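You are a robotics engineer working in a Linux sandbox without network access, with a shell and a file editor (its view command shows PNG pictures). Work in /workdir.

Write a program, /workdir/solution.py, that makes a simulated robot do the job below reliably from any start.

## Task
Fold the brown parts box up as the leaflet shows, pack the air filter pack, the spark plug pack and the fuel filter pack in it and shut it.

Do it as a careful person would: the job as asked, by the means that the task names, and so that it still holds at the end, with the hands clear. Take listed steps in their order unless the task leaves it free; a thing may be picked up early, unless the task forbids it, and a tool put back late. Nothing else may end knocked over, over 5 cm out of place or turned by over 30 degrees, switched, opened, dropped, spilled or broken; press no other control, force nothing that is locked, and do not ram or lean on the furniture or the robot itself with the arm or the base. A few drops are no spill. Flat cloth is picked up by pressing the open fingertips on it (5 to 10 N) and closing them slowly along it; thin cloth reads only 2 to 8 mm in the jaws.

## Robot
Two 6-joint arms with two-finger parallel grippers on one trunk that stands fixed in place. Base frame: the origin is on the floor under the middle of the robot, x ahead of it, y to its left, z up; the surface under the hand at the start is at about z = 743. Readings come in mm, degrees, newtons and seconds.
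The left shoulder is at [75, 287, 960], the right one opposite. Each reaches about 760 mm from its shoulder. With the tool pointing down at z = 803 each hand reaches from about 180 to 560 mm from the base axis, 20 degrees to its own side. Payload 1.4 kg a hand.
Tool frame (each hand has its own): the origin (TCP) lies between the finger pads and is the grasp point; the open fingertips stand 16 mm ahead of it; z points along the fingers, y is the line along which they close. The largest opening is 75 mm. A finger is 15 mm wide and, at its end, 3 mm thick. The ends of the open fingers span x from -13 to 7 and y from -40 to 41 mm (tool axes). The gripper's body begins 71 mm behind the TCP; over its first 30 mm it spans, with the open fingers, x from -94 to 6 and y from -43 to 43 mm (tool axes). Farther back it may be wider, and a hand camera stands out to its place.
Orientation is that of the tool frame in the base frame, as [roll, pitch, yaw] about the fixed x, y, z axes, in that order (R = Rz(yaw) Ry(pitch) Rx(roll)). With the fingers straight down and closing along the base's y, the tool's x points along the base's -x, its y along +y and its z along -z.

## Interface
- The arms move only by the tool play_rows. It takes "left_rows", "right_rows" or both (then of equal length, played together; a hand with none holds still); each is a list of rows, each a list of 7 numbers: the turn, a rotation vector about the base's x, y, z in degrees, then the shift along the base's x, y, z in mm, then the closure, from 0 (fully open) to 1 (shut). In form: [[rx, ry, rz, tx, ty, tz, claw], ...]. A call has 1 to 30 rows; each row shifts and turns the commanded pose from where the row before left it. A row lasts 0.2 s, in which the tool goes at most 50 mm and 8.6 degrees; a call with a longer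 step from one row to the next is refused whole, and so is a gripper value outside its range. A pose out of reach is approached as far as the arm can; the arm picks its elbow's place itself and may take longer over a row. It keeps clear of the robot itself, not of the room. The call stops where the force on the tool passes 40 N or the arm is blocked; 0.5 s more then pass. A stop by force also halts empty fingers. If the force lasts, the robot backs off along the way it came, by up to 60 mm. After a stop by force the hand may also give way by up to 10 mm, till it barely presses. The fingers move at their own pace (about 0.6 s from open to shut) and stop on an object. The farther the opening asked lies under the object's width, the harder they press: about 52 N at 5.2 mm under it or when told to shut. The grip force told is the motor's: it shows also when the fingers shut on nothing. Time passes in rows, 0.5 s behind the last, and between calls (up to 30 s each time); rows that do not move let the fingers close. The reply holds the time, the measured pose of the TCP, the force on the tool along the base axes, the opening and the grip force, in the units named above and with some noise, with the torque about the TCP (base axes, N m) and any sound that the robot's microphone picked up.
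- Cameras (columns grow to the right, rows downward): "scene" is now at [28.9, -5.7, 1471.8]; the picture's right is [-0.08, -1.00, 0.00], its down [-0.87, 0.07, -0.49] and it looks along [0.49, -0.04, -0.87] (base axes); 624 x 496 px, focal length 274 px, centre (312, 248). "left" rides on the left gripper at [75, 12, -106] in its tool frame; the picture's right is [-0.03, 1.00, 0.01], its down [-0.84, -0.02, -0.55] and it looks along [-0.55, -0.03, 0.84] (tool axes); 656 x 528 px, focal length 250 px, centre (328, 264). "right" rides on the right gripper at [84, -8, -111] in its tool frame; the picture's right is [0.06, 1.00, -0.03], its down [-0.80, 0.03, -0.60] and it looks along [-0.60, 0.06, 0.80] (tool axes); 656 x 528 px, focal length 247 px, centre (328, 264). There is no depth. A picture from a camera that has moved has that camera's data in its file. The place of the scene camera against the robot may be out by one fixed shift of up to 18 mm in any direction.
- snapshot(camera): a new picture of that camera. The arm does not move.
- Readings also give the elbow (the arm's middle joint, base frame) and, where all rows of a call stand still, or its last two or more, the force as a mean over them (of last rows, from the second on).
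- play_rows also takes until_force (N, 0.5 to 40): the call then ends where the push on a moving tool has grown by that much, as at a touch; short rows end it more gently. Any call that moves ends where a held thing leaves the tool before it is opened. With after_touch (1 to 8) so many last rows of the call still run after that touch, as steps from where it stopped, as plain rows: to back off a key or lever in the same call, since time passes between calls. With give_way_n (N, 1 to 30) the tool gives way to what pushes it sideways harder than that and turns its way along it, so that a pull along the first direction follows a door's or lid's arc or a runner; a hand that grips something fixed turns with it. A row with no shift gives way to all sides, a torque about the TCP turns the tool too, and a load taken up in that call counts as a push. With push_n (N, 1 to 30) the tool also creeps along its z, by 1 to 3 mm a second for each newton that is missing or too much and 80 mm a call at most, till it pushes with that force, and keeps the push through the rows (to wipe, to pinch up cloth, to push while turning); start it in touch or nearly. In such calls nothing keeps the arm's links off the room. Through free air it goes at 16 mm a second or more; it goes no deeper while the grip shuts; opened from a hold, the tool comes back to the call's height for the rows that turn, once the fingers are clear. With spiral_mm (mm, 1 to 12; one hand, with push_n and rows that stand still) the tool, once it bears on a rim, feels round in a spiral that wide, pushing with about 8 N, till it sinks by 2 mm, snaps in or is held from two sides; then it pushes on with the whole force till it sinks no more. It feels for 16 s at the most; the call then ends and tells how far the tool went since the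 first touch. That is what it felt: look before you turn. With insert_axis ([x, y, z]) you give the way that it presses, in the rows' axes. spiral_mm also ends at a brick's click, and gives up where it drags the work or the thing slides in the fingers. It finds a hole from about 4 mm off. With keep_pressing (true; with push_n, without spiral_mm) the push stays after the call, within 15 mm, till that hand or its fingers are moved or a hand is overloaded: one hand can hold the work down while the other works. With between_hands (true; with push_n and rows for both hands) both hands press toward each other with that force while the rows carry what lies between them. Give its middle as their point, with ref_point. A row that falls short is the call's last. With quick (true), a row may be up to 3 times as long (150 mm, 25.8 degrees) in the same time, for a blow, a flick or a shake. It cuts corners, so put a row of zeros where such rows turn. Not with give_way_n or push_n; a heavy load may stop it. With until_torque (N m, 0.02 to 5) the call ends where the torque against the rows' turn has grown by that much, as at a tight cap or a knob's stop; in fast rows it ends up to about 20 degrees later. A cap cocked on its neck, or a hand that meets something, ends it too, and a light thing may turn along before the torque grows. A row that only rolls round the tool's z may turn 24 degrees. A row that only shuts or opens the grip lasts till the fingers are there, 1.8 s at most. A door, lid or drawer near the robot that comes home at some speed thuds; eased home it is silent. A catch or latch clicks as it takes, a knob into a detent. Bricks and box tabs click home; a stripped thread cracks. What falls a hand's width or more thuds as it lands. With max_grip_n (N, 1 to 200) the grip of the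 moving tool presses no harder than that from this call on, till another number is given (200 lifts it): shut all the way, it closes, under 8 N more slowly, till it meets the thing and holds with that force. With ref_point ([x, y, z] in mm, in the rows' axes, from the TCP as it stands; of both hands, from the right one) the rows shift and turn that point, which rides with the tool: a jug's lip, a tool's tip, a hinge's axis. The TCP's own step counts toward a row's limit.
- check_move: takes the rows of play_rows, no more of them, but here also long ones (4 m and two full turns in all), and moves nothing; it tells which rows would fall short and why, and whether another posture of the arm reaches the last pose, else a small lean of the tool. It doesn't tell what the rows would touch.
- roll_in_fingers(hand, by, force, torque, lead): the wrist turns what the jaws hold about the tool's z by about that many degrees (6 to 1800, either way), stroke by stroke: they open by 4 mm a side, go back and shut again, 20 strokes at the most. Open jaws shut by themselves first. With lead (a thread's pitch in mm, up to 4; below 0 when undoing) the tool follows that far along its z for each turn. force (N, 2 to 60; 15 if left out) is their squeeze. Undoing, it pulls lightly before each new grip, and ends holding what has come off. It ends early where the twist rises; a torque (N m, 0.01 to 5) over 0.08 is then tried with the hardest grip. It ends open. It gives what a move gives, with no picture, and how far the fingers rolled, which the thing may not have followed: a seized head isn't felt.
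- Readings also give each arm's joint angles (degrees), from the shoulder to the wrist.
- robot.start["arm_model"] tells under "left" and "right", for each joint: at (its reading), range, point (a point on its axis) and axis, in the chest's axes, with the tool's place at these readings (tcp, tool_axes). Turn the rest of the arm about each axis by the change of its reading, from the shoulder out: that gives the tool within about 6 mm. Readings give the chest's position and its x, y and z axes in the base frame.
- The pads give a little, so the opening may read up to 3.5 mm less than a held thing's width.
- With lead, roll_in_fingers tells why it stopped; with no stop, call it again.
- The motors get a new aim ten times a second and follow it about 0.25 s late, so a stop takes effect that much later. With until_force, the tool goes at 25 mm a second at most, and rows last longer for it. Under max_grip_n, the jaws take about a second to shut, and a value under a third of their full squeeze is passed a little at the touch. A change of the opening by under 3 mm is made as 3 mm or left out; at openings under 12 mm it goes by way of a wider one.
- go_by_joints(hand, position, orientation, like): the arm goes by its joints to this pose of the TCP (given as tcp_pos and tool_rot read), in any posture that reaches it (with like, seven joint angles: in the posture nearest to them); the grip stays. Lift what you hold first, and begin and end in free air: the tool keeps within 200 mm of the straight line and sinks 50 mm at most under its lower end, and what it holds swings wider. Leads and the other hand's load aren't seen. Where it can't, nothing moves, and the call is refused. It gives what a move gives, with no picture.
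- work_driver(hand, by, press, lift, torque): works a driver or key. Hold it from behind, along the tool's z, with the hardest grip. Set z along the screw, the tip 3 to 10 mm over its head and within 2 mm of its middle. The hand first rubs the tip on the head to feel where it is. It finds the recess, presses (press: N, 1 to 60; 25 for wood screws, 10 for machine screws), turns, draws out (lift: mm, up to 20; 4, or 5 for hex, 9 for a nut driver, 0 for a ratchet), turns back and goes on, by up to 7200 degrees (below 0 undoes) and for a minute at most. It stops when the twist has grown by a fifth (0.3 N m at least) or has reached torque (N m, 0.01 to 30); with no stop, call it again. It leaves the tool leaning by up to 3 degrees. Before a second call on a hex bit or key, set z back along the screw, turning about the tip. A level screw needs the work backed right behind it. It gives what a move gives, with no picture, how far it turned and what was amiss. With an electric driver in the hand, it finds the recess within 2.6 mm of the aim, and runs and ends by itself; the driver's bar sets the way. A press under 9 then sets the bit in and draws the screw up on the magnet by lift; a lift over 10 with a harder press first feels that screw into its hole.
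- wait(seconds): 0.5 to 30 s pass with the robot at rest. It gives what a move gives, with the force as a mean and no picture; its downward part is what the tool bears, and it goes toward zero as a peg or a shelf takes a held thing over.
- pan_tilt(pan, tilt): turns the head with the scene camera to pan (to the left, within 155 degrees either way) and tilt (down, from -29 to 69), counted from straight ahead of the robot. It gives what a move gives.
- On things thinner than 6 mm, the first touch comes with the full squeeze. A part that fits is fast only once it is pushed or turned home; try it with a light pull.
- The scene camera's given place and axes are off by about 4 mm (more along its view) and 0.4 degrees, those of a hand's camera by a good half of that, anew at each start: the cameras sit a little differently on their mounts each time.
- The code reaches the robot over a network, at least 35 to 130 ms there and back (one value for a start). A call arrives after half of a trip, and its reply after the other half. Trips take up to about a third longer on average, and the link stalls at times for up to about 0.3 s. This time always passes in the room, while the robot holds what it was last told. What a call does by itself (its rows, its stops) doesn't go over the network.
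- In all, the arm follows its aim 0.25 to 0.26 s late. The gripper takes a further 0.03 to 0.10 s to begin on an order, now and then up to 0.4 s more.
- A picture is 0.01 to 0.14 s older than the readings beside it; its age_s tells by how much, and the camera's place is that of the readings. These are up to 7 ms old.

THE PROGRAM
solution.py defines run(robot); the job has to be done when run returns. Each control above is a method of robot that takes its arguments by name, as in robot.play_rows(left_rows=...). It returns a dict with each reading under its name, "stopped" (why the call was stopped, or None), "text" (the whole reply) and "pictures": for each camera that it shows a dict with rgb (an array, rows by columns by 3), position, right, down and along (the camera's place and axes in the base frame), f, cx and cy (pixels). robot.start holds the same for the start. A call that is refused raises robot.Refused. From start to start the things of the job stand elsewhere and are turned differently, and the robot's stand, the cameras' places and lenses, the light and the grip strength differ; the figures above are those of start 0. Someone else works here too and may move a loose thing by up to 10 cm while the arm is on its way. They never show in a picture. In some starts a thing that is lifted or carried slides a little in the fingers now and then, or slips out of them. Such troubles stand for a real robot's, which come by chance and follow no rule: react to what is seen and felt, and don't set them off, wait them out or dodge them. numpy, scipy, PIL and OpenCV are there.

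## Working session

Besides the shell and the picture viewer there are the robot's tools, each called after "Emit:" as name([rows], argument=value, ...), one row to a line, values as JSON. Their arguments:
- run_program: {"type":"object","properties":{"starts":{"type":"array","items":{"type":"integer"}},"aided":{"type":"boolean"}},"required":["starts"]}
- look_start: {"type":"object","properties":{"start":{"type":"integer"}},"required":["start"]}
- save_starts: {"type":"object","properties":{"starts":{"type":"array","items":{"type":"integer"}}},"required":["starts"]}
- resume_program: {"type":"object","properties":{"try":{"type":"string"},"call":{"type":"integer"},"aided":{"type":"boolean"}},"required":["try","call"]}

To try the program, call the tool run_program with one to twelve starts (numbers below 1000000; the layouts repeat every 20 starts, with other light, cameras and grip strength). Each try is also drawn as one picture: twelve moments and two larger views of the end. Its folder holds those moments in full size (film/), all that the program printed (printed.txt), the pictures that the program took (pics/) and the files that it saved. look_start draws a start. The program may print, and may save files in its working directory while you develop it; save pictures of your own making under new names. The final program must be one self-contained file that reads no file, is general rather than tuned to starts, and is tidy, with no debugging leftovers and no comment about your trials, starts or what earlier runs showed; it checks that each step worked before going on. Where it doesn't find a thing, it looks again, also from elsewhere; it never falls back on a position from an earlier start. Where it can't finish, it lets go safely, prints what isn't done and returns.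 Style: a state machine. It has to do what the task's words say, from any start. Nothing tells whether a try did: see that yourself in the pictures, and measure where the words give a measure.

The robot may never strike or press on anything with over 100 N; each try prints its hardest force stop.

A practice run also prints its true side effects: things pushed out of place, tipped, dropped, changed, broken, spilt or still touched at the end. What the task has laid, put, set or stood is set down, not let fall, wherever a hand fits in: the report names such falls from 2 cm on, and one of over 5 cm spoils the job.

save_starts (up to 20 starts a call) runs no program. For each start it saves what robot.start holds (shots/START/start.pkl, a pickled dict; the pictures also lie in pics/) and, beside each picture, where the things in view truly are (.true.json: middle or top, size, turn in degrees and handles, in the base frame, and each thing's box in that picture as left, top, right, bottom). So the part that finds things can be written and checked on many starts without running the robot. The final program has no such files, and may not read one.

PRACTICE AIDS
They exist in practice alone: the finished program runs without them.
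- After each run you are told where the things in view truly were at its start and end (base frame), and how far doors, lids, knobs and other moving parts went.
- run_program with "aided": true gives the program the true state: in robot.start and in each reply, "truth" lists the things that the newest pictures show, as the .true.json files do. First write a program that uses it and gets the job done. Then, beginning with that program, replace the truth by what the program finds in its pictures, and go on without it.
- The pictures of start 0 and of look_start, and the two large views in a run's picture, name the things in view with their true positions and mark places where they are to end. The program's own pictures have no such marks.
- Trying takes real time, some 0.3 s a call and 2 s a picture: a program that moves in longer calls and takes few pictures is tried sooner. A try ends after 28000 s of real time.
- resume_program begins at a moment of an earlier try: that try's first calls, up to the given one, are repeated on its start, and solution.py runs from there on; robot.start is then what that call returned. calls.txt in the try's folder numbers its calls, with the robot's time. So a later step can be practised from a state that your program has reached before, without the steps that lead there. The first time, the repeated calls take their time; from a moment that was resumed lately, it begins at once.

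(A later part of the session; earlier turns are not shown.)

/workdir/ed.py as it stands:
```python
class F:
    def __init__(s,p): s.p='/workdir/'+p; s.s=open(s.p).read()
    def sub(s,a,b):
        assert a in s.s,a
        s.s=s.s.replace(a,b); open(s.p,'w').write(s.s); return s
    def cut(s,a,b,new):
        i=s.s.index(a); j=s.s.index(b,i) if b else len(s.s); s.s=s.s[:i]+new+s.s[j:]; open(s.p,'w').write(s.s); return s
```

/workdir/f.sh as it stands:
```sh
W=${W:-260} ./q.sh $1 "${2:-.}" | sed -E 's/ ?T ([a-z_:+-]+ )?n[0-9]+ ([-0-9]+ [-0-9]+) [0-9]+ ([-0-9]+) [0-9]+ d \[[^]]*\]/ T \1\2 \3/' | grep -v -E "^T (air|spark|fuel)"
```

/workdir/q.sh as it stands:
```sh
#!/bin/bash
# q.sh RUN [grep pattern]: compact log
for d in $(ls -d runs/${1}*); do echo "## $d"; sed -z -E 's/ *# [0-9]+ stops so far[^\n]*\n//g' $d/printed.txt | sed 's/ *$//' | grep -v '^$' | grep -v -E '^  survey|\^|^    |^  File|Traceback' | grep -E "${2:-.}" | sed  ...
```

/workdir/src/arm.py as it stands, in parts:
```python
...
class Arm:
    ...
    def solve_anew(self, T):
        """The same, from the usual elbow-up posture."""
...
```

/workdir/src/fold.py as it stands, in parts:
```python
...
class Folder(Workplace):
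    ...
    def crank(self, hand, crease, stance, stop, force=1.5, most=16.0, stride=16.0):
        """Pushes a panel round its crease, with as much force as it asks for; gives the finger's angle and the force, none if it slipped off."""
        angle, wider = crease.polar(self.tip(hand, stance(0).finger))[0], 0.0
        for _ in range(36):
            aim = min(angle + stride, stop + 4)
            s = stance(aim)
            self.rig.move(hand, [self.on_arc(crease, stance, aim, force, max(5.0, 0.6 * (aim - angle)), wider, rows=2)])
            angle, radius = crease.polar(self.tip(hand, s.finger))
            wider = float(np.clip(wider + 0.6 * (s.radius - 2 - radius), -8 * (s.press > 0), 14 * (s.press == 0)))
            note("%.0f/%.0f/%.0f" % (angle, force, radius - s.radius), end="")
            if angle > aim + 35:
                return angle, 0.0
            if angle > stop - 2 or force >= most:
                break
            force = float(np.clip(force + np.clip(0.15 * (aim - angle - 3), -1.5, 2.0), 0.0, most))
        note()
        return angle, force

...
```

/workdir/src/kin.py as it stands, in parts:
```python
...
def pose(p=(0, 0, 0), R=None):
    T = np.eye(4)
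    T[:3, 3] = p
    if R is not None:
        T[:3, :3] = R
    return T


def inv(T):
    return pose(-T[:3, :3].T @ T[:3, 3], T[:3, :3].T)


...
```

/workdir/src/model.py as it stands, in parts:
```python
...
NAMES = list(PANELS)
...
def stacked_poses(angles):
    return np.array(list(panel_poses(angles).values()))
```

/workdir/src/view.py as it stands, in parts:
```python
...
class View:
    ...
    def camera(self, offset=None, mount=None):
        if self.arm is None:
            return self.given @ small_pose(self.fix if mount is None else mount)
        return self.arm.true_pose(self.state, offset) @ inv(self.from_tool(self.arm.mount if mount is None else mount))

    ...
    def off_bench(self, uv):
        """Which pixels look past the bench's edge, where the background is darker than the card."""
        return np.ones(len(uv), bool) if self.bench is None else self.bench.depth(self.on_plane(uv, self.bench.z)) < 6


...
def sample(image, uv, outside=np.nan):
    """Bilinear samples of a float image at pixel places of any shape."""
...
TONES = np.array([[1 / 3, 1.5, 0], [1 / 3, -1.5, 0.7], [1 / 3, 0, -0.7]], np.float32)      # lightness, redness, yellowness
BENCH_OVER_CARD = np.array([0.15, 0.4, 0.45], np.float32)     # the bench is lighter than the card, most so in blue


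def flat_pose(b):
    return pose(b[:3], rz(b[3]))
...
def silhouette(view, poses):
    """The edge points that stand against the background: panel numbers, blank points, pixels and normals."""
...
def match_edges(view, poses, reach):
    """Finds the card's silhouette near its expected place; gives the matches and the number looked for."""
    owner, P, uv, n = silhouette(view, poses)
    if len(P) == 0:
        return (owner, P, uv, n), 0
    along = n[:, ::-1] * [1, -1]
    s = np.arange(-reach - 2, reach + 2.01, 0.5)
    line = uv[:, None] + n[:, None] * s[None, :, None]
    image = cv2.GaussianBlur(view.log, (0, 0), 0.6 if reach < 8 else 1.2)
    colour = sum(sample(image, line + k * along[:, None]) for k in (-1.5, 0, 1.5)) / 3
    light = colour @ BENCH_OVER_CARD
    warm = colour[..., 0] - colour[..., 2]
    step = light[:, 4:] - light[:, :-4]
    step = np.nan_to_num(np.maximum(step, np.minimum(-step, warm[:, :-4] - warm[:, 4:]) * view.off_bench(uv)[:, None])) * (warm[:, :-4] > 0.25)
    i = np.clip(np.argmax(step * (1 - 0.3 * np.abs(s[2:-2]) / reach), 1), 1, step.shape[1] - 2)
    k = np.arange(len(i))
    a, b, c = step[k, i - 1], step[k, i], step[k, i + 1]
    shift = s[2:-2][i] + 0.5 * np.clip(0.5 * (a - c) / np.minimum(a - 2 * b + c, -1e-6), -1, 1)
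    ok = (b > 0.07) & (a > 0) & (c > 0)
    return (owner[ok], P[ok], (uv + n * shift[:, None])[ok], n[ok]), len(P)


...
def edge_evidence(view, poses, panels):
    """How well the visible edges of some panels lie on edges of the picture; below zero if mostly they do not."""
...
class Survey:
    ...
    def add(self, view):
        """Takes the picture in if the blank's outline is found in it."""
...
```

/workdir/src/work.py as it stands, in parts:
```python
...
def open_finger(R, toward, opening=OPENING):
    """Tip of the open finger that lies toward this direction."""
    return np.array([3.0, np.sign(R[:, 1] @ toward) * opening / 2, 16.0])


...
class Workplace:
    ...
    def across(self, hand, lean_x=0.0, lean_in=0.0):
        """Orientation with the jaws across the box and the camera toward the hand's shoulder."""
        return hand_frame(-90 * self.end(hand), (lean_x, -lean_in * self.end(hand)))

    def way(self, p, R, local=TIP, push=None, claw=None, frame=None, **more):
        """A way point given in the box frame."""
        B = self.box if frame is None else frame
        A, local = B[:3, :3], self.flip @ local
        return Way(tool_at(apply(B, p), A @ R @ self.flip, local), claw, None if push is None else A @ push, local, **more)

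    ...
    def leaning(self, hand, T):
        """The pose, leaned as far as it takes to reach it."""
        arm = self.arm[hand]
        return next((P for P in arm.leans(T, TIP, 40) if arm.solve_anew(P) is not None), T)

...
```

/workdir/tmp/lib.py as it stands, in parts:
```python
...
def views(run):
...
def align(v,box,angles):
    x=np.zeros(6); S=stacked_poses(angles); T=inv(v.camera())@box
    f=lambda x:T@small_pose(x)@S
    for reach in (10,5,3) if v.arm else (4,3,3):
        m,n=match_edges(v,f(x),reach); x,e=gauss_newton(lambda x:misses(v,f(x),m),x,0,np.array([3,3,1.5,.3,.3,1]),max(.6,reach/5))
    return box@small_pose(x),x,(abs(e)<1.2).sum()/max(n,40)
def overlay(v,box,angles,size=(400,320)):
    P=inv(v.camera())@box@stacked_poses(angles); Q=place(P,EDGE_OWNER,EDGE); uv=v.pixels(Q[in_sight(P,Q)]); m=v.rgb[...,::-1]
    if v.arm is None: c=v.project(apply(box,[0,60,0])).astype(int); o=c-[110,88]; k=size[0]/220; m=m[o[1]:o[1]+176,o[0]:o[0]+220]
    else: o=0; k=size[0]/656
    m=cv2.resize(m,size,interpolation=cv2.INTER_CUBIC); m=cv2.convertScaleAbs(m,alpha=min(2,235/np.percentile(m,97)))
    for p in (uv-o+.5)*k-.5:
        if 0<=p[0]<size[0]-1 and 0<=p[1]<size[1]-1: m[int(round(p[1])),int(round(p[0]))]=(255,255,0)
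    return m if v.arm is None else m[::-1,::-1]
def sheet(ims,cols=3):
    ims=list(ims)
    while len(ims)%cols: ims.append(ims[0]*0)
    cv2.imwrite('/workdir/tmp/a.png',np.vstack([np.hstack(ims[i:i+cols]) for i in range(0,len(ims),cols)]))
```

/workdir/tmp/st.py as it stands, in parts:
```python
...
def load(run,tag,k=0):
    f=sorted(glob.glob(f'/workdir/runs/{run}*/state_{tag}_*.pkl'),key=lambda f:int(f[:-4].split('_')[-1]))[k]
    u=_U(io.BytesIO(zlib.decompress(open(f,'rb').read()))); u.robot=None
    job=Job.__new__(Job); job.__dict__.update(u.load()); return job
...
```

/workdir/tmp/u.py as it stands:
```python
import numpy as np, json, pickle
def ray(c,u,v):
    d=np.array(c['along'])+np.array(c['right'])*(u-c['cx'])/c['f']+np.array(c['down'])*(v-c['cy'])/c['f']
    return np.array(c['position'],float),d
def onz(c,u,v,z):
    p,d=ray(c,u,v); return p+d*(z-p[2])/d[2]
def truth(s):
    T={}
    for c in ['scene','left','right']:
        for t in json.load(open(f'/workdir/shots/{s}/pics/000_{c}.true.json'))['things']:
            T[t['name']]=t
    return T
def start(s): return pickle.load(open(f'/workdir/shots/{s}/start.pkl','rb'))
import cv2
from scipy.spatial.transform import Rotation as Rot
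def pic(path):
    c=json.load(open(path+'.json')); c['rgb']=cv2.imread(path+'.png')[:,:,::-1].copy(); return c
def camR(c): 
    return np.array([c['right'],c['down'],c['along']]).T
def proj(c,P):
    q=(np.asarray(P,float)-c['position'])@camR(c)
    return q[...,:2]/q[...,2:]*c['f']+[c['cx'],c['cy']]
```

```bash
cd /workdir && ./f.sh 081 | cut -c1-150 | head -50
```

```text
## runs/081_start43
== sides call 204 t 278.6
 G 205 right [2.2 0.1 6.3] [0 -0.5 -0.5] push [0 0 0] 0.0 ['pry', 'hover', 'fly']
 G 206 right [-1.3 2 0.3] [-0.1 0 -0.3] push [0 0 0] 0.0 ['pry', 'hover', 'move'] locate right 0.47 [2.4 -1.1] {}
 locate right 0.54 [1.6 -2.4] {}
 G 208 right [0.3 1.5 5 ] [-0.2 -0.5 -0 ] push [0 0 0] 0.0 ['sides', 'pry', 'move']
 G 209 right [57.5 12.4 93 ] [-0.1 -12.4 0.4] push [-0.4 0 -29 ] 0.0 ['sides', 'pry', 'move']
 G 210 right [57 12.9 98.2] [0.2 -11.6 0.4] push [-0.3 0 -33 ] 0.0 ['sides', 'pry', 'move'] pry 0 61.9
 G 211 right [100.3 36.7 87.5] [5.2 -23.5 -0 ] push [-2.9 0.1 -23 ] 0.0 ['run', 'sides', 'pry'] 52.3
 G 212 right [1 2.5 4 ] [-0.2 -0.6 -0 ] push [0 0 0] 0.0 ['sides', 'pry', 'move'] locate right 0.45 [-3.5 -0.5] {'side+': 19}
 locate right 0.43 [-4.1 -0.9] {'side+': 18}
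 saw 0 T 396 -76 0 side+=16
 G 215 right [0.9 1.5 6.4] [-0.1 -0.7 -0.1] push [0 0 0] 0.0 ['sides', 'pry', 'move']
 G 216 right [57.2 12.8 93 ] [0 -12.4 0.4] push [-0.4 0 -29 ] 0.0 ['sides', 'pry', 'move']
 G 217 right [57.8 13.9 100.2] [0.3 -11.5 0.4] push [-0.3 0 -33 ] 0.0 ['sides', 'pry', 'move'] pry 0 55.2
 G 218 right [105.4 38.2 88.6] [5.4 -24.1 0.1] push [-2.9 0.1 -23 ] 0.0 ['run', 'sides', 'pry'] 46.8
 G 219 right [-0.8 2 5.4] [-0.1 -0.6 -0.1] push [0 0 0] 0.0 ['sides', 'pry', 'move'] locate right 0.6 [-3.7 3.2] {'side+': 26}
 saw 26 T 397 -76 0 side+=24
 G 222 right [-0.1 1.1 0.8] [-0.2 -0.5 -0 ] push [0 0 0] 0.0 ['pry', 'rise', 'move']
 G 223 right [1 0.8 0 ] [-0.1 0.1 -0 ] push [0 0 0] 0.0 ['pry', 'hover', 'fly']
 G 224 right [0.2 0.3 3.6] [0.4 -0.3 0 ] push [0 0 0] 0.0 ['pry', 'hover', 'move'] locate right 0.52 [-4.2 -0.1] {}
 locate right 0.5 [-1.5 0 ] {'side+': 26}
 G 226 right [1.8 0.8 2.7] [0.4 0.2 -0.3] push [0 0 0] 0.0 ['sides', 'pry', 'move']
 G 227 right [37.4 21.1 35.1] [2.1 -9.3 0.2] push [0.4 -0 -29 ] 0.0 ['sides', 'pry', 'move']
 G 228 right [49.4 23.8 38.2] [1.5 -12.5 0.7] push [0.3 -0 -33 ] 0.0 ['sides', 'pry', 'move'] pry 0 64.3
 G 229 right [-31.2 -7.7 56.8] [-5 8.3 -3.6] push [2.9 -0.1 -23 ] 0.0 ['run', 'sides', 'pry'] 55.4
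 G 230 right [2.7 2.9 -1.9] [0.3 0 0 ] push [0 0 0] 0.0 ['sides', 'pry', 'move'] locate right 0.53 [-0.9 0.8] {'side-': 8}
 locate right 0.53 [0.2 0.5] {'side+': 26, 'side-': 9}
 saw 9 T 400 -76 0 side-=18
 G 233 right [0.1 1.7 1.3] [0.3 0.1 -0.1] push [0 0 0] 0.0 ['sides', 'pry', 'move']
 G 234 right [36.8 22.1 35 ] [1.9 -9.3 0.4] push [0.4 -0 -29 ] 0.0 ['sides', 'pry', 'move']
 G 235 right [50.5 24.3 37.5] [1.6 -12.8 0.7] push [0.3 -0 -33 ] 0.0 ['sides', 'pry', 'move'] pry 0 58.1
 G 236 right [-35.2 -7.5 56.3] [-5.2 9.2 -3.3] push [2.9 -0.1 -23 ] 0.0 ['run', 'sides', 'pry'] 46.6
 G 237 right [2.2 1.7 -0.4] [0.1 0.2 0.1] push [0 0 0] 0.0 ['sides', 'pry', 'move'] locate right 0.67 [5.4 0.4] {'side-': 25}
 saw 25 T 401 -75 0 side-=26
 G 240 right [-1.3 -1.1 0.3] [-0.2 0.5 0.1] push [0 0 0] 0.0 ['pry', 'rise', 'move']
 G 241 right [-2.3 -0.2 0.8] [-0.1 0.3 0.7] push [0 0 0] 0.0 ['g', 'fold_side', 'park']
 G 242 left [2 0.2 2.4] [0.2 -0.2 0.3] push [0 0 0] 0.0 ['hold', 'hover', 'fly']
 G 243 left [2.6 -2.9 3.1] [0.1 -0.2 0.1] push [0 0 0] 0.0 ['hold', 'hover', 'move']
 G 244 left [88 -103.6 77.7] [-21.1 -18.3 -2.2] push [0 0 -27] 0.0 ['fold_side', 'hold', 'move'] hold left [-6.9 7.1 -10.7] [0.7 -2.2 22.1]
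 G 245 right [16.2 8 1.1] [1.1 -4.2 -0.3] push [0 0 0] 0.0 ['overfold', 'hover', 'fly']
 G 246 right [-16.2 -3.9 -0.6] [-1.2 3.9 0.3] push [0 0 0] 0.5 ['overfold', 'hover', 'move'] locate right 0.79 [2.8 -0.9] {'side+': 24}
 G 248 right [6.3 -2 9.6] [0.3 -1.4 0.8] push [-3 -0 0] 0.5 ['fold_side', 'overfold', 'move']
 G 249 right [-15.5 -8.6 -7.4] [-1.4 3.8 0.5] push [-3.4 -0 1.2] 0.5 ['overfold', 'crank', 'move'] 66/2/-39 T 401 -75 0 side+=11
 G 250 right [-15.5 -8.6 -7.4] [-1.4 3.8 0.5] push [-3.4 -0 1.2] 0.5 ['fold_side', 'overfold', 'move']
 G 251 right [-0.3 -2.9 -4.3] [0.1 0.3 0.3] push [0 0 0] 0.5 ['overfold', 'rise', 'move']!! Trouble sides 251 the finger has missed the panel side+ g 
 G 252 right [-2.9 -3.5 -3.8] [-0.2 0.8 0.3] push [0 0 0] 0.5 ['stand_clear', 'withdraw', 'move'] # 253 right hand out of reach, approached as far as 
 G 253 right [-0 -0.3 -0.4] [-0 0 0] push [0 0 0] 1.0 ['withdraw', 'let_go', 'move']
 G 254 right [-0.1 1.3 -2.6] [-0 -0.1 0.2] push [0 0 0] 1.0 ['park', 'rise', 'move']
 G 255 right [-16.8 -6 0.1] [4.3 1.5 -0.7] push [0 0 0] 1.0 ['stand_clear', 'withdraw', 'park']
```

```bash
cd /workdir/tmp && nproc && cat > col.py <<'EOF'
from lib import *
import lib, multiprocessing as mp
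Ws=[(.15,.4,.45),(0,.3,.7),(-.2,.3,.7),(-.3,.2,.7),(-.4,.1,.75),(-.3,-.1,.9),(-.5,0,.8),(-.6,.2,.65),(-.7,0,.8)]
def one(run):
    out=[]
    for i,v in enumerate(views(run)):
        a=v.r['angles']; t=v.r['true']
        if v.arm is None or v.r['n']<60 or i%2 or not t or max(abs(a[k]-t[k]) for k in t)>14 or np.linalg.norm(v.r['box'][:2,3]-v.r['truth']['brown parts box']['centre'][:2])>14: continue
        if len(silhouette(v,inv(v.camera())@v.r['box']@stacked_poses(a))[0])<40: continue
        a={**a,**t}; row=[]
        for w in Ws:
            lib.BENCH_OVER_CARD[:]=w; row.append(align(v,v.r['box'],a)[2])
        out.append(row)
    return np.array(out).reshape(-1,len(Ws))
if __name__=='__main__':
    runs=[r.split('/')[-1] for r in sorted(glob.glob('/workdir/runs/07[69]_*'))]
    R=mp.Pool(4).map(one,runs)
    for r,x in zip(runs,R): print(r[-2:],len(x),(x.mean(0)*100).round())
    A=np.vstack(R); print(A.mean(0),np.percentile(A,10,0),np.percentile(A,3,0),sep='\n')
EOF
time OMP_NUM_THREADS=1 python3 col.py 2>&1 | tail -26; cat st.py; sed -n '/^class Chain/,$p' ../src/kin.py
```

```text
2
31 30 [78. 79. 79. 78. 77. 77. 75. 78. 72.]
32 29 [77. 77. 77. 73. 71. 71. 64. 62. 43.]
34 28 [85. 85. 85. 85. 86. 85. 86. 87. 86.]
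35 18 [81. 82. 82. 81. 81. 80. 80. 82. 72.]
37 18 [76. 76. 76. 75. 74. 75. 74. 73. 76.]
38 34 [82. 82. 82. 82. 81. 82. 80. 78. 73.]
39 26 [82. 82. 83. 83. 82. 82. 82. 82. 85.]
40 30 [83. 83. 83. 82. 82. 82. 83. 83. 84.]
42 31 [84. 84. 85. 85. 86. 86. 86. 87. 88.]
41 31 [76. 76. 77. 80. 81. 81. 81. 81. 82.]
43 9 [67. 68. 68. 67. 64. 69. 61. 52. 46.]
44 25 [82. 83. 83. 83. 83. 84. 85. 85. 86.]
45 11 [94. 95. 95. 94. 94. 94. 93. 92. 86.]
46 11 [92. 92. 92. 91. 90. 91. 89. 88. 79.]
47 30 [84. 84. 84. 83. 84. 84. 84. 84. 85.]
48 33 [84. 85. 85. 86. 86. 86. 86. 85. 87.]
49 32 [86. 87. 86. 86. 86. 86. 85. 85. 85.]
53 23 [81. 81. 81. 80. 78. 77. 73. 70. 54.]
56 33 [79. 80. 80. 79. 79. 79. 78. 78. 76.]
58 28 [75. 76. 76. 76. 77. 77. 78. 78. 79.]
60 27 [80. 80. 80. 81. 82. 81. 82. 82. 82.]
[0.81 0.82 0.82 0.81 0.81 0.81 0.81 0.8  0.78]
[0.6  0.61 0.61 0.61 0.6  0.62 0.58 0.57 0.48]
[0.25 0.27 0.25 0.26 0.24 0.24 0.35 0.31 0.16]
# load a saved job state offline: from st import *; job=load('055_start6','clear')
import sys,glob,zlib,io,pickle; sys.path.insert(0,'/workdir/tmp')
from u import *
__name0=__name__
for _n in ('kin','model','arm','view','find','work','fold','pack','main','dev'): exec(compile(open(f'/workdir/src/{_n}.py').read(),_n,'exec'))
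def load(run,tag,k=0):
    f=sorted(glob.glob(f'/workdir/runs/{run}*/state_{tag}_*.pkl'),key=lambda f:int(f[:-4].split('_')[-1]))[k]
    u=_U(io.BytesIO(zlib.decompress(open(f,'rb').read()))); u.robot=None
    job=Job.__new__(Job); job.__dict__.update(u.load()); return job
def benchmap(v,be):
    cells=np.stack(np.mgrid[:300,:500],-1)*3+be.ORIGIN
    m=sample(v.rgb[...,::-1].astype(np.float32),v.project(np.dstack([cells,np.full((300,500),be.z)])),0.0); m=np.clip(m*200/np.percentile(m,95),0,255).astype(np.uint8)
    m[np.abs(be.rooms)<2.5]=(255,0,255); m[np.abs(be.depths)<2]=(255,255,0); return m[::-1,::-1]
class Chain:
    """Kinematics of one arm, in the base frame."""

    def __init__(self, model, chest):
        self.at = np.array(model["at"], float)[JOINTS]
        self.range = np.array(model["range"], float)[JOINTS]
        self.point = apply(chest, np.array(model["point"], float)[JOINTS])
        self.axis = np.array([unit(chest[:3, :3] @ np.array(model["axis"][j])) for j in JOINTS])
        u, _, vt = np.linalg.svd(np.array(model["tool_axes"], float).T)
        self.home = chest @ pose(model["tcp"], u @ vt)

    def frames(self, q):
        """Tool pose, and each joint's point and axis."""
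        T = np.eye(4)
        points, axes = np.zeros((6, 3)), np.zeros((6, 3))
        for j in range(6):
            points[j], axes[j] = apply(T, self.point[j]), T[:3, :3] @ self.axis[j]
            T = T @ turn_about(self.point[j], self.axis[j], q[j] - self.at[j])
        return T @ self.home, points, axes

    def fk(self, q):
        return self.frames(q)[0]

    def jacobian(self, q):
        T, points, axes = self.frames(q)
        return T, np.vstack([np.cross(axes, T[:3, 3] - points).T * np.pi / 180, axes.T])

    def ik(self, goal, q, rounds=40):
        """Joint angles nearest to q for the goal, and what is missed (mm)."""
        q = np.array(q, float)
        weight = np.array([1, 1, 1, 3, 3, 3.0])
        for _ in range(rounds):
            T, J = self.jacobian(q)
            e = np.r_[goal[:3, 3] - T[:3, 3], rotvec(goal[:3, :3] @ T[:3, :3].T)] * weight
            if np.linalg.norm(e) < 0.03:
                break
            J = J * weight[:, None]
            dq = np.linalg.solve(J.T @ J + 0.02 * np.eye(6), J.T @ e)
            q = q + dq * min(1.0, 25.0 / max(np.abs(dq).max(), 1e-9))
        return q, float(np.linalg.norm(e))

    def margin(self, q):
        return float(np.minimum(q - self.range[:, 0], self.range[:, 1] - q).min())
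real	1m2.310s
user	1m57.761s
sys	0m3.957s
```

```bash
cd /workdir/tmp && cat > t.py <<'EOF'
from lib import *
ims=[]
def show(v,box,a,reach):
    P=inv(v.camera())@box@stacked_poses(a); o,_,uv,n=silhouette(v,P); (o2,_,m,_),N=match_edges(v,P,reach)
    im=v.rgb[...,::-1].copy()
    for p in uv.round().astype(int): im[p[1],p[0]]=(255,0,0)
    for p in m.round().astype(int): cv2.circle(im,tuple(p.tolist()),1,(0,160,0),-1)
    L=cv2.GaussianBlur(v.log,(0,0),1); d=sample(L,uv+n*8)-sample(L,uv-n*8)
    print(N,len(m),np.nanpercentile(d,[20,50,80],axis=0).tolist().__repr__()[:0],*np.nanpercentile(d,[20,50,80],axis=0))
    return im[::-1,::-1]
for v in views('079_start43'):
    if v.r['n'] in (207,252):
        ims.append(show(v,v.r['box'],v.r['angles'],10)); print(v.r['angles']['side+'],v.r['angles']['side-'])
sheet(ims,2)
EOF
python3 t.py; cat > t2.py <<'EOF'
from st import *
j=load('079_start43','sides'); a=j.arm['right']; print(a.chain.range.T, a.offset)
R=j.across('right',-10,18); f=open_finger(R,(1,0,0))
for z in (120,80,40):
    T=j.leaning('right',j.way((160,-55,z),R,f).T); print(a.solve_anew(T),T[:3,2])
EOF
python3 t2.py
```

```text
104 50  [0.02 0.02 0.11] [0.08 0.09 0.18] [0.12 0.12 0.23]
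0.0 0.0
96 29  [-0.28 -0.26 -0.16] [-0.11 -0.09  0.01] [0.01 0.04 0.14]
6.0 14.630932335256553
[[-148.  -88.    2.  -88.    2. -118.]
 [ 173.  118.  175.   88.  178.  118.]] [-0.5  0.2 -0.6  3.4  0.5  0.9]
[ 17.9  59.8  36.3  81.1  69.1 -73.9] [-0.1  0.3 -0.9]
[ 18.   68.6  28.8  83.9  69.3 -73.8] [-0.2  0.3 -0.9]
[ 18.   67.8  39.5  74.   69.3 -73.8] [-0.2  0.3 -0.9]
```

View /workdir/tmp/a.png

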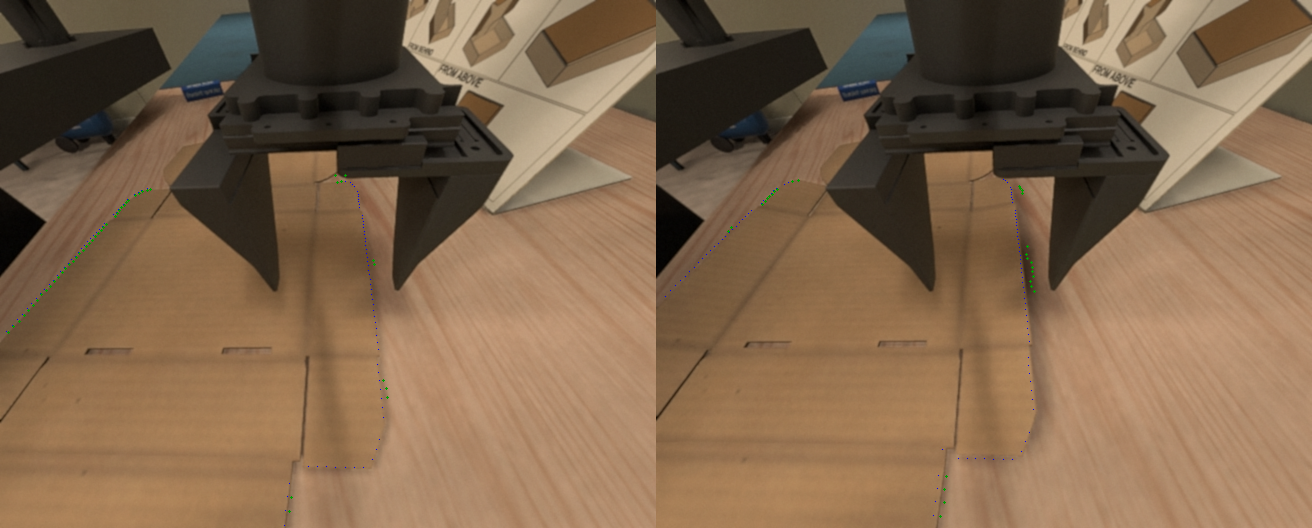

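```bash
cd /workdir/tmp && cat > col.py <<'EOF'
from lib import *
import lib, multiprocessing as mp
old=lib.match_edges
def mk(kc,kn,thr,Y,half=5):
  def match_edges(view, poses, reach):
    owner, P, uv, n = silhouette(view, poses)
    if len(P) == 0:
        return (owner, P, uv, n), 0
    along = n[:, ::-1] * [1, -1]
    s = np.arange(-reach, reach + .01, 0.5)
    line = uv[:, None] + n[:, None] * np.arange(-reach - half/2, reach + half/2+.01, 0.5)[None, :, None]
    image = cv2.GaussianBlur(view.log, (0, 0), 0.6 if reach < 8 else 1.2)
    colour = sum(sample(image, line + k * along[:, None]) for k in (-1.5, 0, 1.5)) / 3
    at=lambda d:colour[:,half+d:half+d+len(s)]
    step=(at(2)-at(-2))@BENCH_OVER_CARD
    hue=kc*sum(at(d)-at(-d) for d in range(2,half+1))@np.array(Y)/(half-1)
    warm=np.array([1,0,-1.])
    dark=np.maximum(np.minimum(-step,(at(-2)-at(2))@warm)*view.off_bench(uv)[:,None],np.minimum(-kn*step,hue))
    step=np.nan_to_num(np.maximum(step,dark)+np.clip(hue,-.1,.15))*(at(-2)@warm>0.25)
    i = np.clip(np.argmax(step * (1 - 0.3 * np.abs(s) / reach), 1), 1, step.shape[1] - 2)
    k = np.arange(len(i))
    a, b, c = step[k, i - 1], step[k, i], step[k, i + 1]
    shift = s[i] + 0.5 * np.clip(0.5 * (a - c) / np.minimum(a - 2 * b + c, -1e-6), -1, 1)
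    ok = (b > thr) & (a > 0) & (c > 0)
    return (owner[ok], P[ok], (uv + n * shift[:, None])[ok], n[ok]), len(P)
  return match_edges
Y1=(0,-1,1); Y2=(-.3,-.7,1)
Ms=[old,mk(1,.5,.09,Y1),mk(1,.5,.09,Y2),mk(1,1,.09,Y2),mk(1,.25,.08,Y2),mk(1.5,.5,.11,Y2),mk(.7,.5,.07,Y2)]
def one(run):
    out=[]
    for i,v in enumerate(views(run)):
        a=v.r['angles']; t=v.r['true']
        if v.r['n']<60 or (i%3 and '43' not in run) or not t or max(abs(a[k]-t[k]) for k in t)>24 or np.linalg.norm(v.r['box'][:2,3]-v.r['truth']['brown parts box']['centre'][:2])>14: continue
        if len(silhouette(v,inv(v.camera())@v.r['box']@stacked_poses(a))[0])<40: continue
        a={**a,**t}; row=[v.arm is None]
        for m in Ms:
            lib.match_edges=m; row+=[align(v,v.r['box'],a)[2],align(v,v.r['box']@pose([28,25,0]),a)[2]]
        out.append(row)
    return np.array(out).reshape(-1,1+2*len(Ms))
if __name__=='__main__':
    runs=[r.split('/')[-1] for r in sorted(glob.glob('/workdir/runs/07[69]_*'))]
    R=mp.Pool(2).map(one,runs)
    for r,x in zip(runs,R): print(r[-2:],len(x),(x[x[:,0]==0,1::2].mean(0)*100).round())
    for sc in (0,1):
        A=np.vstack(R); A=A[A[:,0]==sc]; print(A[:,1::2].mean(0),np.percentile(A[:,1::2],10,0),np.percentile(A[:,2::2],90,0),sep='\n')
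EOF
time OMP_NUM_THREADS=1 python3 col.py 2>&1 | tail -30
```

```text
31 35 [79. 75. 77. 77. 78. 75. 81.]
32 37 [82. 76. 77. 77. 77. 74. 79.]
34 33 [85. 84. 85. 85. 86. 85. 85.]
35 19 [81. 73. 78. 78. 79. 76. 80.]
37 17 [77. 81. 81. 81. 81. 82. 80.]
38 36 [83. 84. 85. 85. 85. 84. 85.]
39 27 [77. 82. 82. 82. 82. 82. 82.]
40 26 [84. 86. 86. 86. 86. 87. 86.]
42 33 [86. 88. 88. 88. 88. 88. 88.]
41 33 [81. 84. 83. 83. 83. 84. 82.]
43 51 [63. 82. 81. 82. 83. 83. 81.]
44 27 [86. 90. 90. 90. 90. 90. 89.]
45 13 [95. 95. 95. 95. 96. 95. 95.]
46 17 [85. 88. 87. 87. 88. 88. 89.]
47 34 [83. 85. 85. 84. 84. 85. 84.]
48 36 [80. 85. 86. 86. 86. 86. 86.]
49 33 [91. 91. 91. 91. 91. 91. 91.]
53 34 [78. 78. 78. 78. 78. 78. 79.]
56 32 [79. 76. 80. 80. 79. 79. 80.]
58 29 [76. 81. 81. 81. 81. 81. 81.]
60 32 [82. 85. 86. 86. 86. 86. 86.]
[0.81 0.83 0.84 0.84 0.84 0.83 0.84]
[0.59 0.63 0.66 0.66 0.65 0.65 0.66]
[0.35 0.32 0.32 0.32 0.35 0.31 0.35]
[0.78 0.81 0.81 0.81 0.81 0.8  0.81]
[0.58 0.62 0.63 0.63 0.63 0.61 0.63]
[0.35 0.34 0.34 0.33 0.35 0.32 0.35]
real	1m26.472s
user	2m44.011s
sys	0m3.311s
```

```bash
cd /workdir && cat > /tmp/e.py <<'EOF'
import sys; sys.path.insert(0,'/workdir')
from ed import F
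v=F('src/view.py')
v.cut('''    s = np.arange(-reach - 2, reach + 2.01, 0.5)''','''    return (owner[ok], P[ok], (uv + n''','''    s = np.arange(-reach - 2.5, reach + 2.51, 0.5)
    line, s = uv[:, None] + n[:, None] * s[None, :, None], s[5:-5]
    image = cv2.GaussianBlur(view.log, (0, 0), 0.6 if reach < 8 else 1.2)
    colour = sum(sample(image, line + k * along[:, None]) for k in (-1.5, 0, 1.5)) / 3
    at = {d: colour[:, 5 + d:5 + d + len(s)] for d in range(-5, 6)}
    lighter = (at[2] - at[-2]) @ BENCH_OVER_CARD
    bluer = sum(at[d] - at[-d] for d in range(2, 6)) @ BLUE_OVER_CARD / 4
    darker = np.maximum(np.minimum(-lighter / 2, bluer), np.minimum(-lighter, (at[-2] - at[2]) @ WARM) * view.off_bench(uv)[:, None])
    step = np.nan_to_num(np.maximum(lighter, darker) + np.clip(bluer, -0.1, 0.15)) * (at[-2] @ WARM > 0.25)
    i = np.clip(np.argmax(step * (1 - 0.3 * np.abs(s) / reach), 1), 1, len(s) - 2)
    k = np.arange(len(i))
    a, b, c = step[k, i - 1], step[k, i], step[k, i + 1]
    shift = s[i] + 0.5 * np.clip(0.5 * (a - c) / np.minimum(a - 2 * b + c, -1e-6), -1, 1)
    ok = (b > 0.072) & (a > 0) & (c > 0)
''')
v.sub('''most so in blue
''','''most so in blue
BLUE_OVER_CARD = np.array([-0.2, -0.5, 0.7], np.float32)      # which still shows where it lies in shadow
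WARM = np.array([1, 0, -1], np.float32)
''')
EOF
python3 /tmp/e.py; sed -n '/^def family/,/^def gripper_parts/p' src/view.py; cd tmp; cat > t.py <<'EOF'
from lib import *
ims=[]
for run,ns in (('079_start45',range(282,286)),('079_start46',range(338,342)),('079_start48',range(360,364))):
  for v in views(run):
    if v.r['n'] in ns and v.arm:
        print(run,v.r['n'],{k:(round(v.r['angles'][k]),round(t)) for k,t in v.r['true'].items() if 'ear' in k or 'side' in k})
        ims.append(overlay(v,v.r['box'],v.r['angles'],(500,400)))
sheet(ims,3)
EOF
python3 t.py
```

```text
def family(name):
    """A panel's number, with those of the panels that it carries."""
    return [NAMES.index(name)] + [k for child, panel in PANELS.items() if panel[0] == name for k in family(child)]


def edge_evidence(view, poses, panels):
    """How well the visible edges of some panels lie on edges of the picture; below zero if mostly they do not."""
    if view.slope is None:
        gv, gu = np.gradient(cv2.GaussianBlur(view.log.mean(2), (0, 0), 1.2 if view.arm else 0.7))
        view.slope = np.dstack([gu, gv, view.gripper]).astype(np.float32)
    mine = np.isin(EDGE_OWNER, panels)
    owner, Q = EDGE_OWNER[mine], place(poses, EDGE_OWNER[mine], EDGE[mine])
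    uv = view.pixels(Q)
    along = view.pixels(place(poses, owner, EDGE[mine] + np.cross(EDGE_NORMAL[mine], [0, 0, 1]))) - uv
    stretch = np.maximum(np.linalg.norm(along, axis=1), 1e-9)
    n = along[:, ::-1] * [1, -1] / stretch[:, None]
    scale = view.f / np.maximum(Q[:, 2], 40)
    g = sample(view.slope, uv[:, None] + (n * (0.5 + 2.2 * scale)[:, None])[:, None] * np.linspace(-1, 1, 7)[None, :, None])
    size = np.hypot(g[..., 0], g[..., 1]) + 1e-9
    fit = (np.abs((g[..., :2] * n[:, None]).sum(2) / size) ** 12 * np.clip(size / 0.025 - 0.3, 0, 1)).max(1)
    seen = in_sight(poses, Q) & (g[..., 2].sum(1) == 0)
    return float(((fit - 0.55) * np.minimum(stretch / scale, 1))[seen].sum())


def first_hits(poses, rays, panels):
    """For each ray of a camera, the depth at which it meets one of the panels, and that panel's number."""
    depth, label = np.full(len(rays), np.inf), np.full(len(rays), -1)
    for k in panels:
        eye, way = inv(poses[k])[:3, 3], rays @ poses[k][:3, :3]
        for face in (-THICK / 2, THICK / 2):
            t = (face - eye[2]) / (way[:, 2] + 1e-12)
            hit = (t > 0) & (t < depth) & in_polygon(PANELS[NAMES[k]][3], (eye + way * t[:, None])[:, :2])
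            depth[hit], label[hit] = t[hit], k
    return depth, label


def region_costs(view, box, choices):
    """For each choice of fold angles, how badly it parts the picture into faces of even colour."""
    to_camera = inv(view.camera()) @ box
    shapes = [stacked_poses(angles) for angles in choices]
    moving = np.nonzero(np.ptp(shapes, axis=0).reshape(len(NAMES), -1).max(1) > 1e-6)[0]
    step = 4 if view.arm else 1
    window = np.zeros_like(view.gripper)
    for shape in shapes:
        window |= card_mask(view, to_camera @ shape, moving)
    window = cv2.dilate(window, np.ones((6 * step + 3,) * 2, np.uint8)) > view.gripper
    rows, cols = (step * i for i in np.nonzero(window[::step, ::step]))
    rays = np.c_[(np.c_[cols, rows] - view.centre) / view.f, np.ones(len(rows))]
    colour = cv2.blur(view.log, (step, step))[rows, cols] @ TONES
    surely_card = np.min([card_mask(view, to_camera @ shape) for shape in shapes], 0) > view.gripper
    card = np.median(view.log[surely_card], 0) @ TONES
    still_depth, still_label = first_hits(to_camera @ shapes[0], rays, set(range(len(NAMES))) - set(moving))
    foreign = np.minimum((((colour - card)[:, 1:] / 0.16) ** 2).sum(1) + (np.maximum(colour[:, 0] - card[0] - 0.25, 0) / 0.2) ** 2, 1)
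    costs = []
    for shape in shapes:
        depth, label = first_hits(to_camera @ shape, rays, moving)
        label = np.where(depth < still_depth, label, still_label)
        normals = shape[:, :3, 2]
        face = np.r_[np.argmax(np.abs(normals @ normals.T) > 0.99, 1), -1][label]
        cost = np.where(face < 0, 1 - foreign, foreign).sum()
        for k in set(face) - {-1}:
            tone = colour[face == k, 0]
            cost += (np.minimum(((tone - np.median(tone)) / 0.3) ** 2, 1) - 0.15).sum()
        costs.append(cost)
    return np.array(costs) / max(len(rays), 1)


FINGER = np.array([[7, 0, 17], [7, 4, 17], [-2, 0, 17], [-2, 4, 17], [8, 0, -72], [8, 26, -72], [-60, 0, -72], [-60, 26, -72]], float)
HAND_CAMERA = np.array([[x, y, z] for x in (0, 110) for y in (-30, 30) for z in (-92, -145)], float)
LINK = np.array([[x, y, z] for x in (-36, 36) for y in (-36, 36) for z in (-36, 36)], float)


def gripper_parts(width):
079_start45 283 {'side-': (86, 84), 'fear-': (-12, -6), 'fear+': (-12, -14), 'bear-': (89, 89), 'side+': (73, 72), 'bear+': (-12, -14)}
079_start45 285 {'side-': (86, 84), 'fear-': (-12, -6), 'fear+': (-12, -14), 'bear-': (89, 89), 'side+': (73, 72), 'bear+': (-12, -14)}
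079_start46 339 {'bear+': (-12, -10), 'bear-': (88, 88), 'side+': (73, 70), 'side-': (86, 84), 'fear-': (-12, -7), 'fear+': (-12, -10)}
079_start46 341 {'bear+': (-12, -10), 'bear-': (88, 88), 'side+': (73, 70), 'side-': (86, 84), 'fear-': (-12, -7), 'fear+': (-12, -10)}
079_start48 361 {'fear-': (84, 86), 'side-': (86, 84), 'fear+': (85, 85), 'side+': (86, 85), 'bear-': (89, 88), 'bear+': (88, 88)}
079_start48 363 {'fear-': (84, 86), 'side-': (86, 84), 'fear+': (85, 85), 'side+': (86, 85), 'bear-': (89, 88), 'bear+': (88, 88)}
```

View /workdir/tmp/a.png

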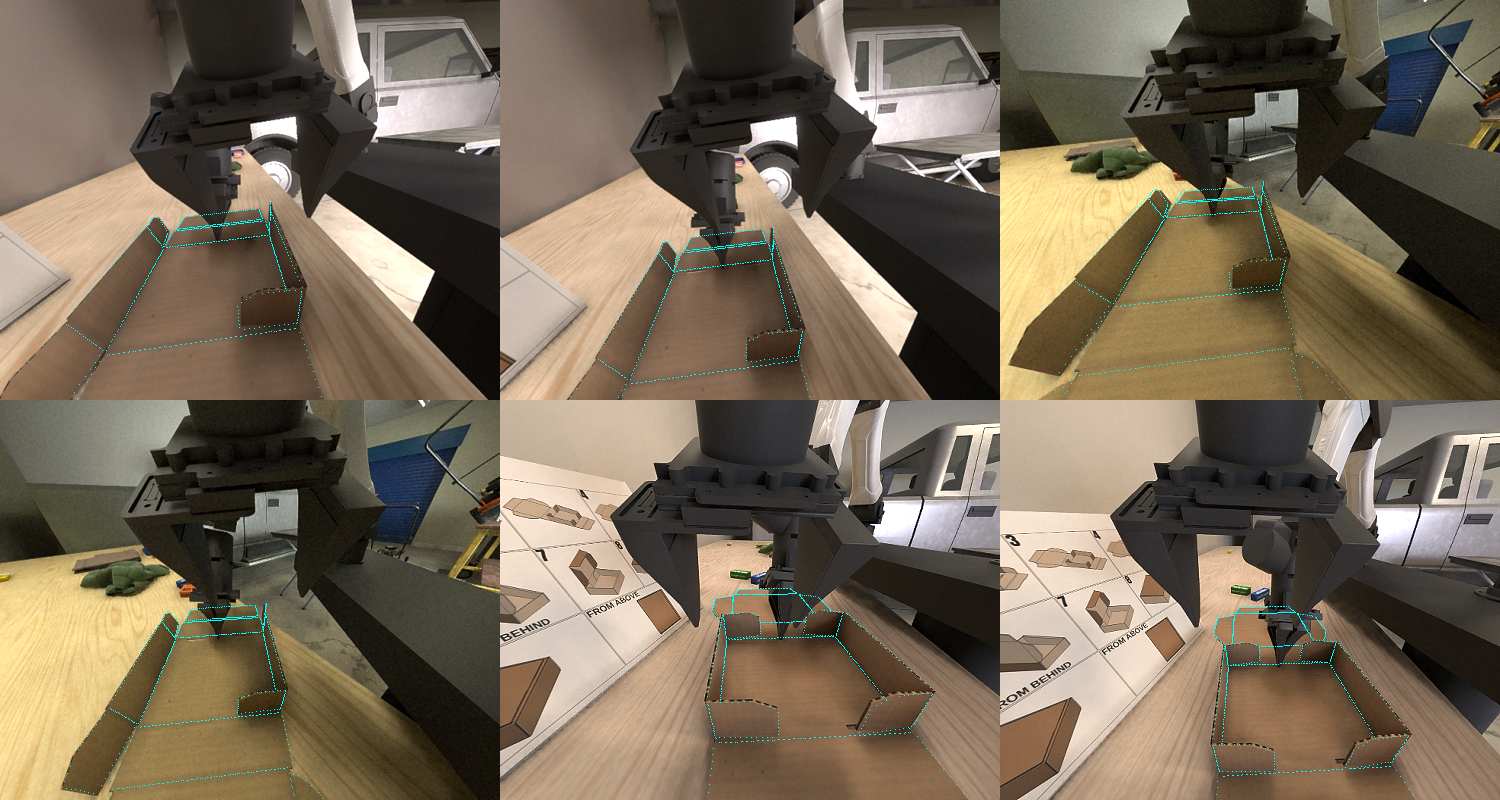

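```bash
cd /workdir/tmp && cat > conf.py <<'EOF'
from lib import *
import multiprocessing as mp
def one(run):
    out=[]; prev=None; done=set()
    for v in views(run):
        a=v.r['angles']; t=v.r['true']
        if v.arm is None: continue
        for name in ('bear-','bear+','fear-','fear+','front','back'):
            if name not in done and a[name]>(50 if name=='back' else 75) and (name!='front' or v.r['hands'][v.name][0][2,3]-v.r['box'][2,3]>90):
                done.add(name)
                for kind,w in (('pos',v),('neg',neg.get(name))):
                    if w is None: continue
                    b=align(w,w.r['box'],w.r['angles'])[0]; T=inv(w.camera())@b; rg=np.arange(-45*('ear' in name),121,5)
                    e=np.array([edge_evidence(w,T@stacked_poses({**w.r['angles'],name:x}),[NAMES.index(name)]) for x in rg])
                    near=abs(rg-a[name])<=13; far=rg<a[name]-35
                    out.append((kind,name,run[-2:],e[near].max(),e[far].max(),rg[e.argmax()],w.r['true'][name]))
        if prev is None: neg={}; prev=1
        for name in ('bear-','bear+','fear-','fear+','front','back'):
            if t.get(name,0)<(20 if name!='front' else 50) and abs(a[name]-t.get(name,0))<20 and w_ok(v): neg[name]=v
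    return out
def w_ok(v): return v.r['hands'][v.name][0][2,3]-v.r['box'][2,3]>70
if __name__=='__main__':
    runs=[r.split('/')[-1] for r in sorted(glob.glob('/workdir/runs/07[69]_*'))]
    R=sum(mp.Pool(2).map(one,runs),[])
    for name in ('bear-','bear+','fear-','fear+','front','back'):
        for kind in ('pos','neg'):
            print(name,kind,' '.join('%.0f/%.0f'%r[3:5] for r in R if r[:2]==(kind,name)))
EOF
time OMP_NUM_THREADS=1 python3 conf.py 2>&1 | tail -30; cd ..; grep -h "judge" runs/07[69]*/printed.txt | grep -v scene | awk '{print $3,$4}' | sort | uniq -c | tr -s ' \n' ' '
```

```text
bear- pos 11/8 11/8 9/7 12/4 12/-0 9/6 7/9 9/7 7/9 10/5 10/7 10/8 10/7 12/7 10/5 12/6 12/5 9/4 12/-0 10/7
bear- neg -10/7 -13/-0 -9/7 -8/5 -10/6 -13/4 -11/8 -10/6 -11/8 -10/6 -10/4 -11/6 -12/2 -7/7 -9/7 -11/4 -12/6 -10/5 -12/7 -10/8
bear+ pos -0/-4 5/6 8/7 10/8 10/8 11/6 8/8 8/7 7/7 7/8 10/6 12/7 12/3 10/10 13/6 10/4 13/4 12/6
bear+ neg -12/9 -12/-2 -8/9 -10/7 -6/10 -9/8 -10/5 -8/9 -9/10 -14/-3 -7/9 -10/8 -8/11 -8/6 -11/7 -6/8 -12/3 -8/10
fear- pos 9/3 8/6 10/3 11/10 8/4 6/7 10/6 10/8 9/9 11/7 11/4 10/5 2/6 11/8 8/7 9/2 8/4 12/8
fear- neg -6/10 -6/9 -5/10 -6/4 -6/9 -5/11 -6/9 -2/8 -5/10 -6/12 -5/7 -5/10 -6/5 -7/7 -8/5 -6/10 -5/9 -5/9
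fear+ pos 10/7 9/5 9/6 10/9 9/6 8/8 11/9 11/7 7/5 9/6 12/5 7/5 6/4 10/8 9/3 9/4 9/9 9/5
fear+ neg -6/6 -6/8 -4/7 -4/10 -4/5 -4/12 -5/9 -0/11 -3/10 -5/5 -5/9 -2/10 -4/10 -3/6 -4/8 -3/10 -5/9 -1/11
front pos 35/-20 36/-20 33/-18 -39/12 30/-18 36/-22 37/-20 37/-18 35/-20 35/-21 34/-21 26/-18 36/-19 35/-19 35/-21 35/-19 37/-19
front neg 4/-1 -4/12 4/26 -5/14 -8/15 3/-5 9/13 -10/12 -6/3 7/5 2/-6 -8/-3 4/28 6/-0 9/2 2/-5 9/3
back pos 20/4 13/-1 21/5 18/2 18/2 21/5 15/1 20/3 22/3 13/5 27/5 20/1 16/5 15/-2
back neg -11/0 -23/-19 -14/6 -11/-2 -15/-1 -7/5 -17/-3 -11/0 -18/3 -13/6 -13/7 -16/1 -22/-11 -17/-1
 1 back 696 3 {'back': 0} 1 {'back': 100} 1 {'back': 105} 1 {'back': 110} 4 {'back': 120} 4 {'back': 35} 5 {'back': 40} 1 {'back': 95} 1 {'bear+': 100} 1 {'bear+': 65} 1 {'bear+': 70} 1 {'bear+': 80} 8 {'bear+': 85} 6 {'bear+': 90} 1 {'bear-': -20} 3 {'bear-': -30} 6 {'bear-': -40} 3 {'bear-': -45} 1 {'bear-': 75} 8 {'bear-': 85} 9 {'bear-': 90} 2 {'fear+': 50} 2 {'fear+': 55} 2 {'fear+': 60} 1 {'fear+': 70} 10 {'fear+': 80} 6 {'fear+': 85} 1 {'fear-': 60} 1 {'fear-': 70} 14 {'fear-': 85} 2 {'fear-': 90} 5 {'front': 100} 28 {'front': 90} 1 {'front': 95} 
real	0m26.984s
user	0m48.059s
sys	0m1.778s
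```

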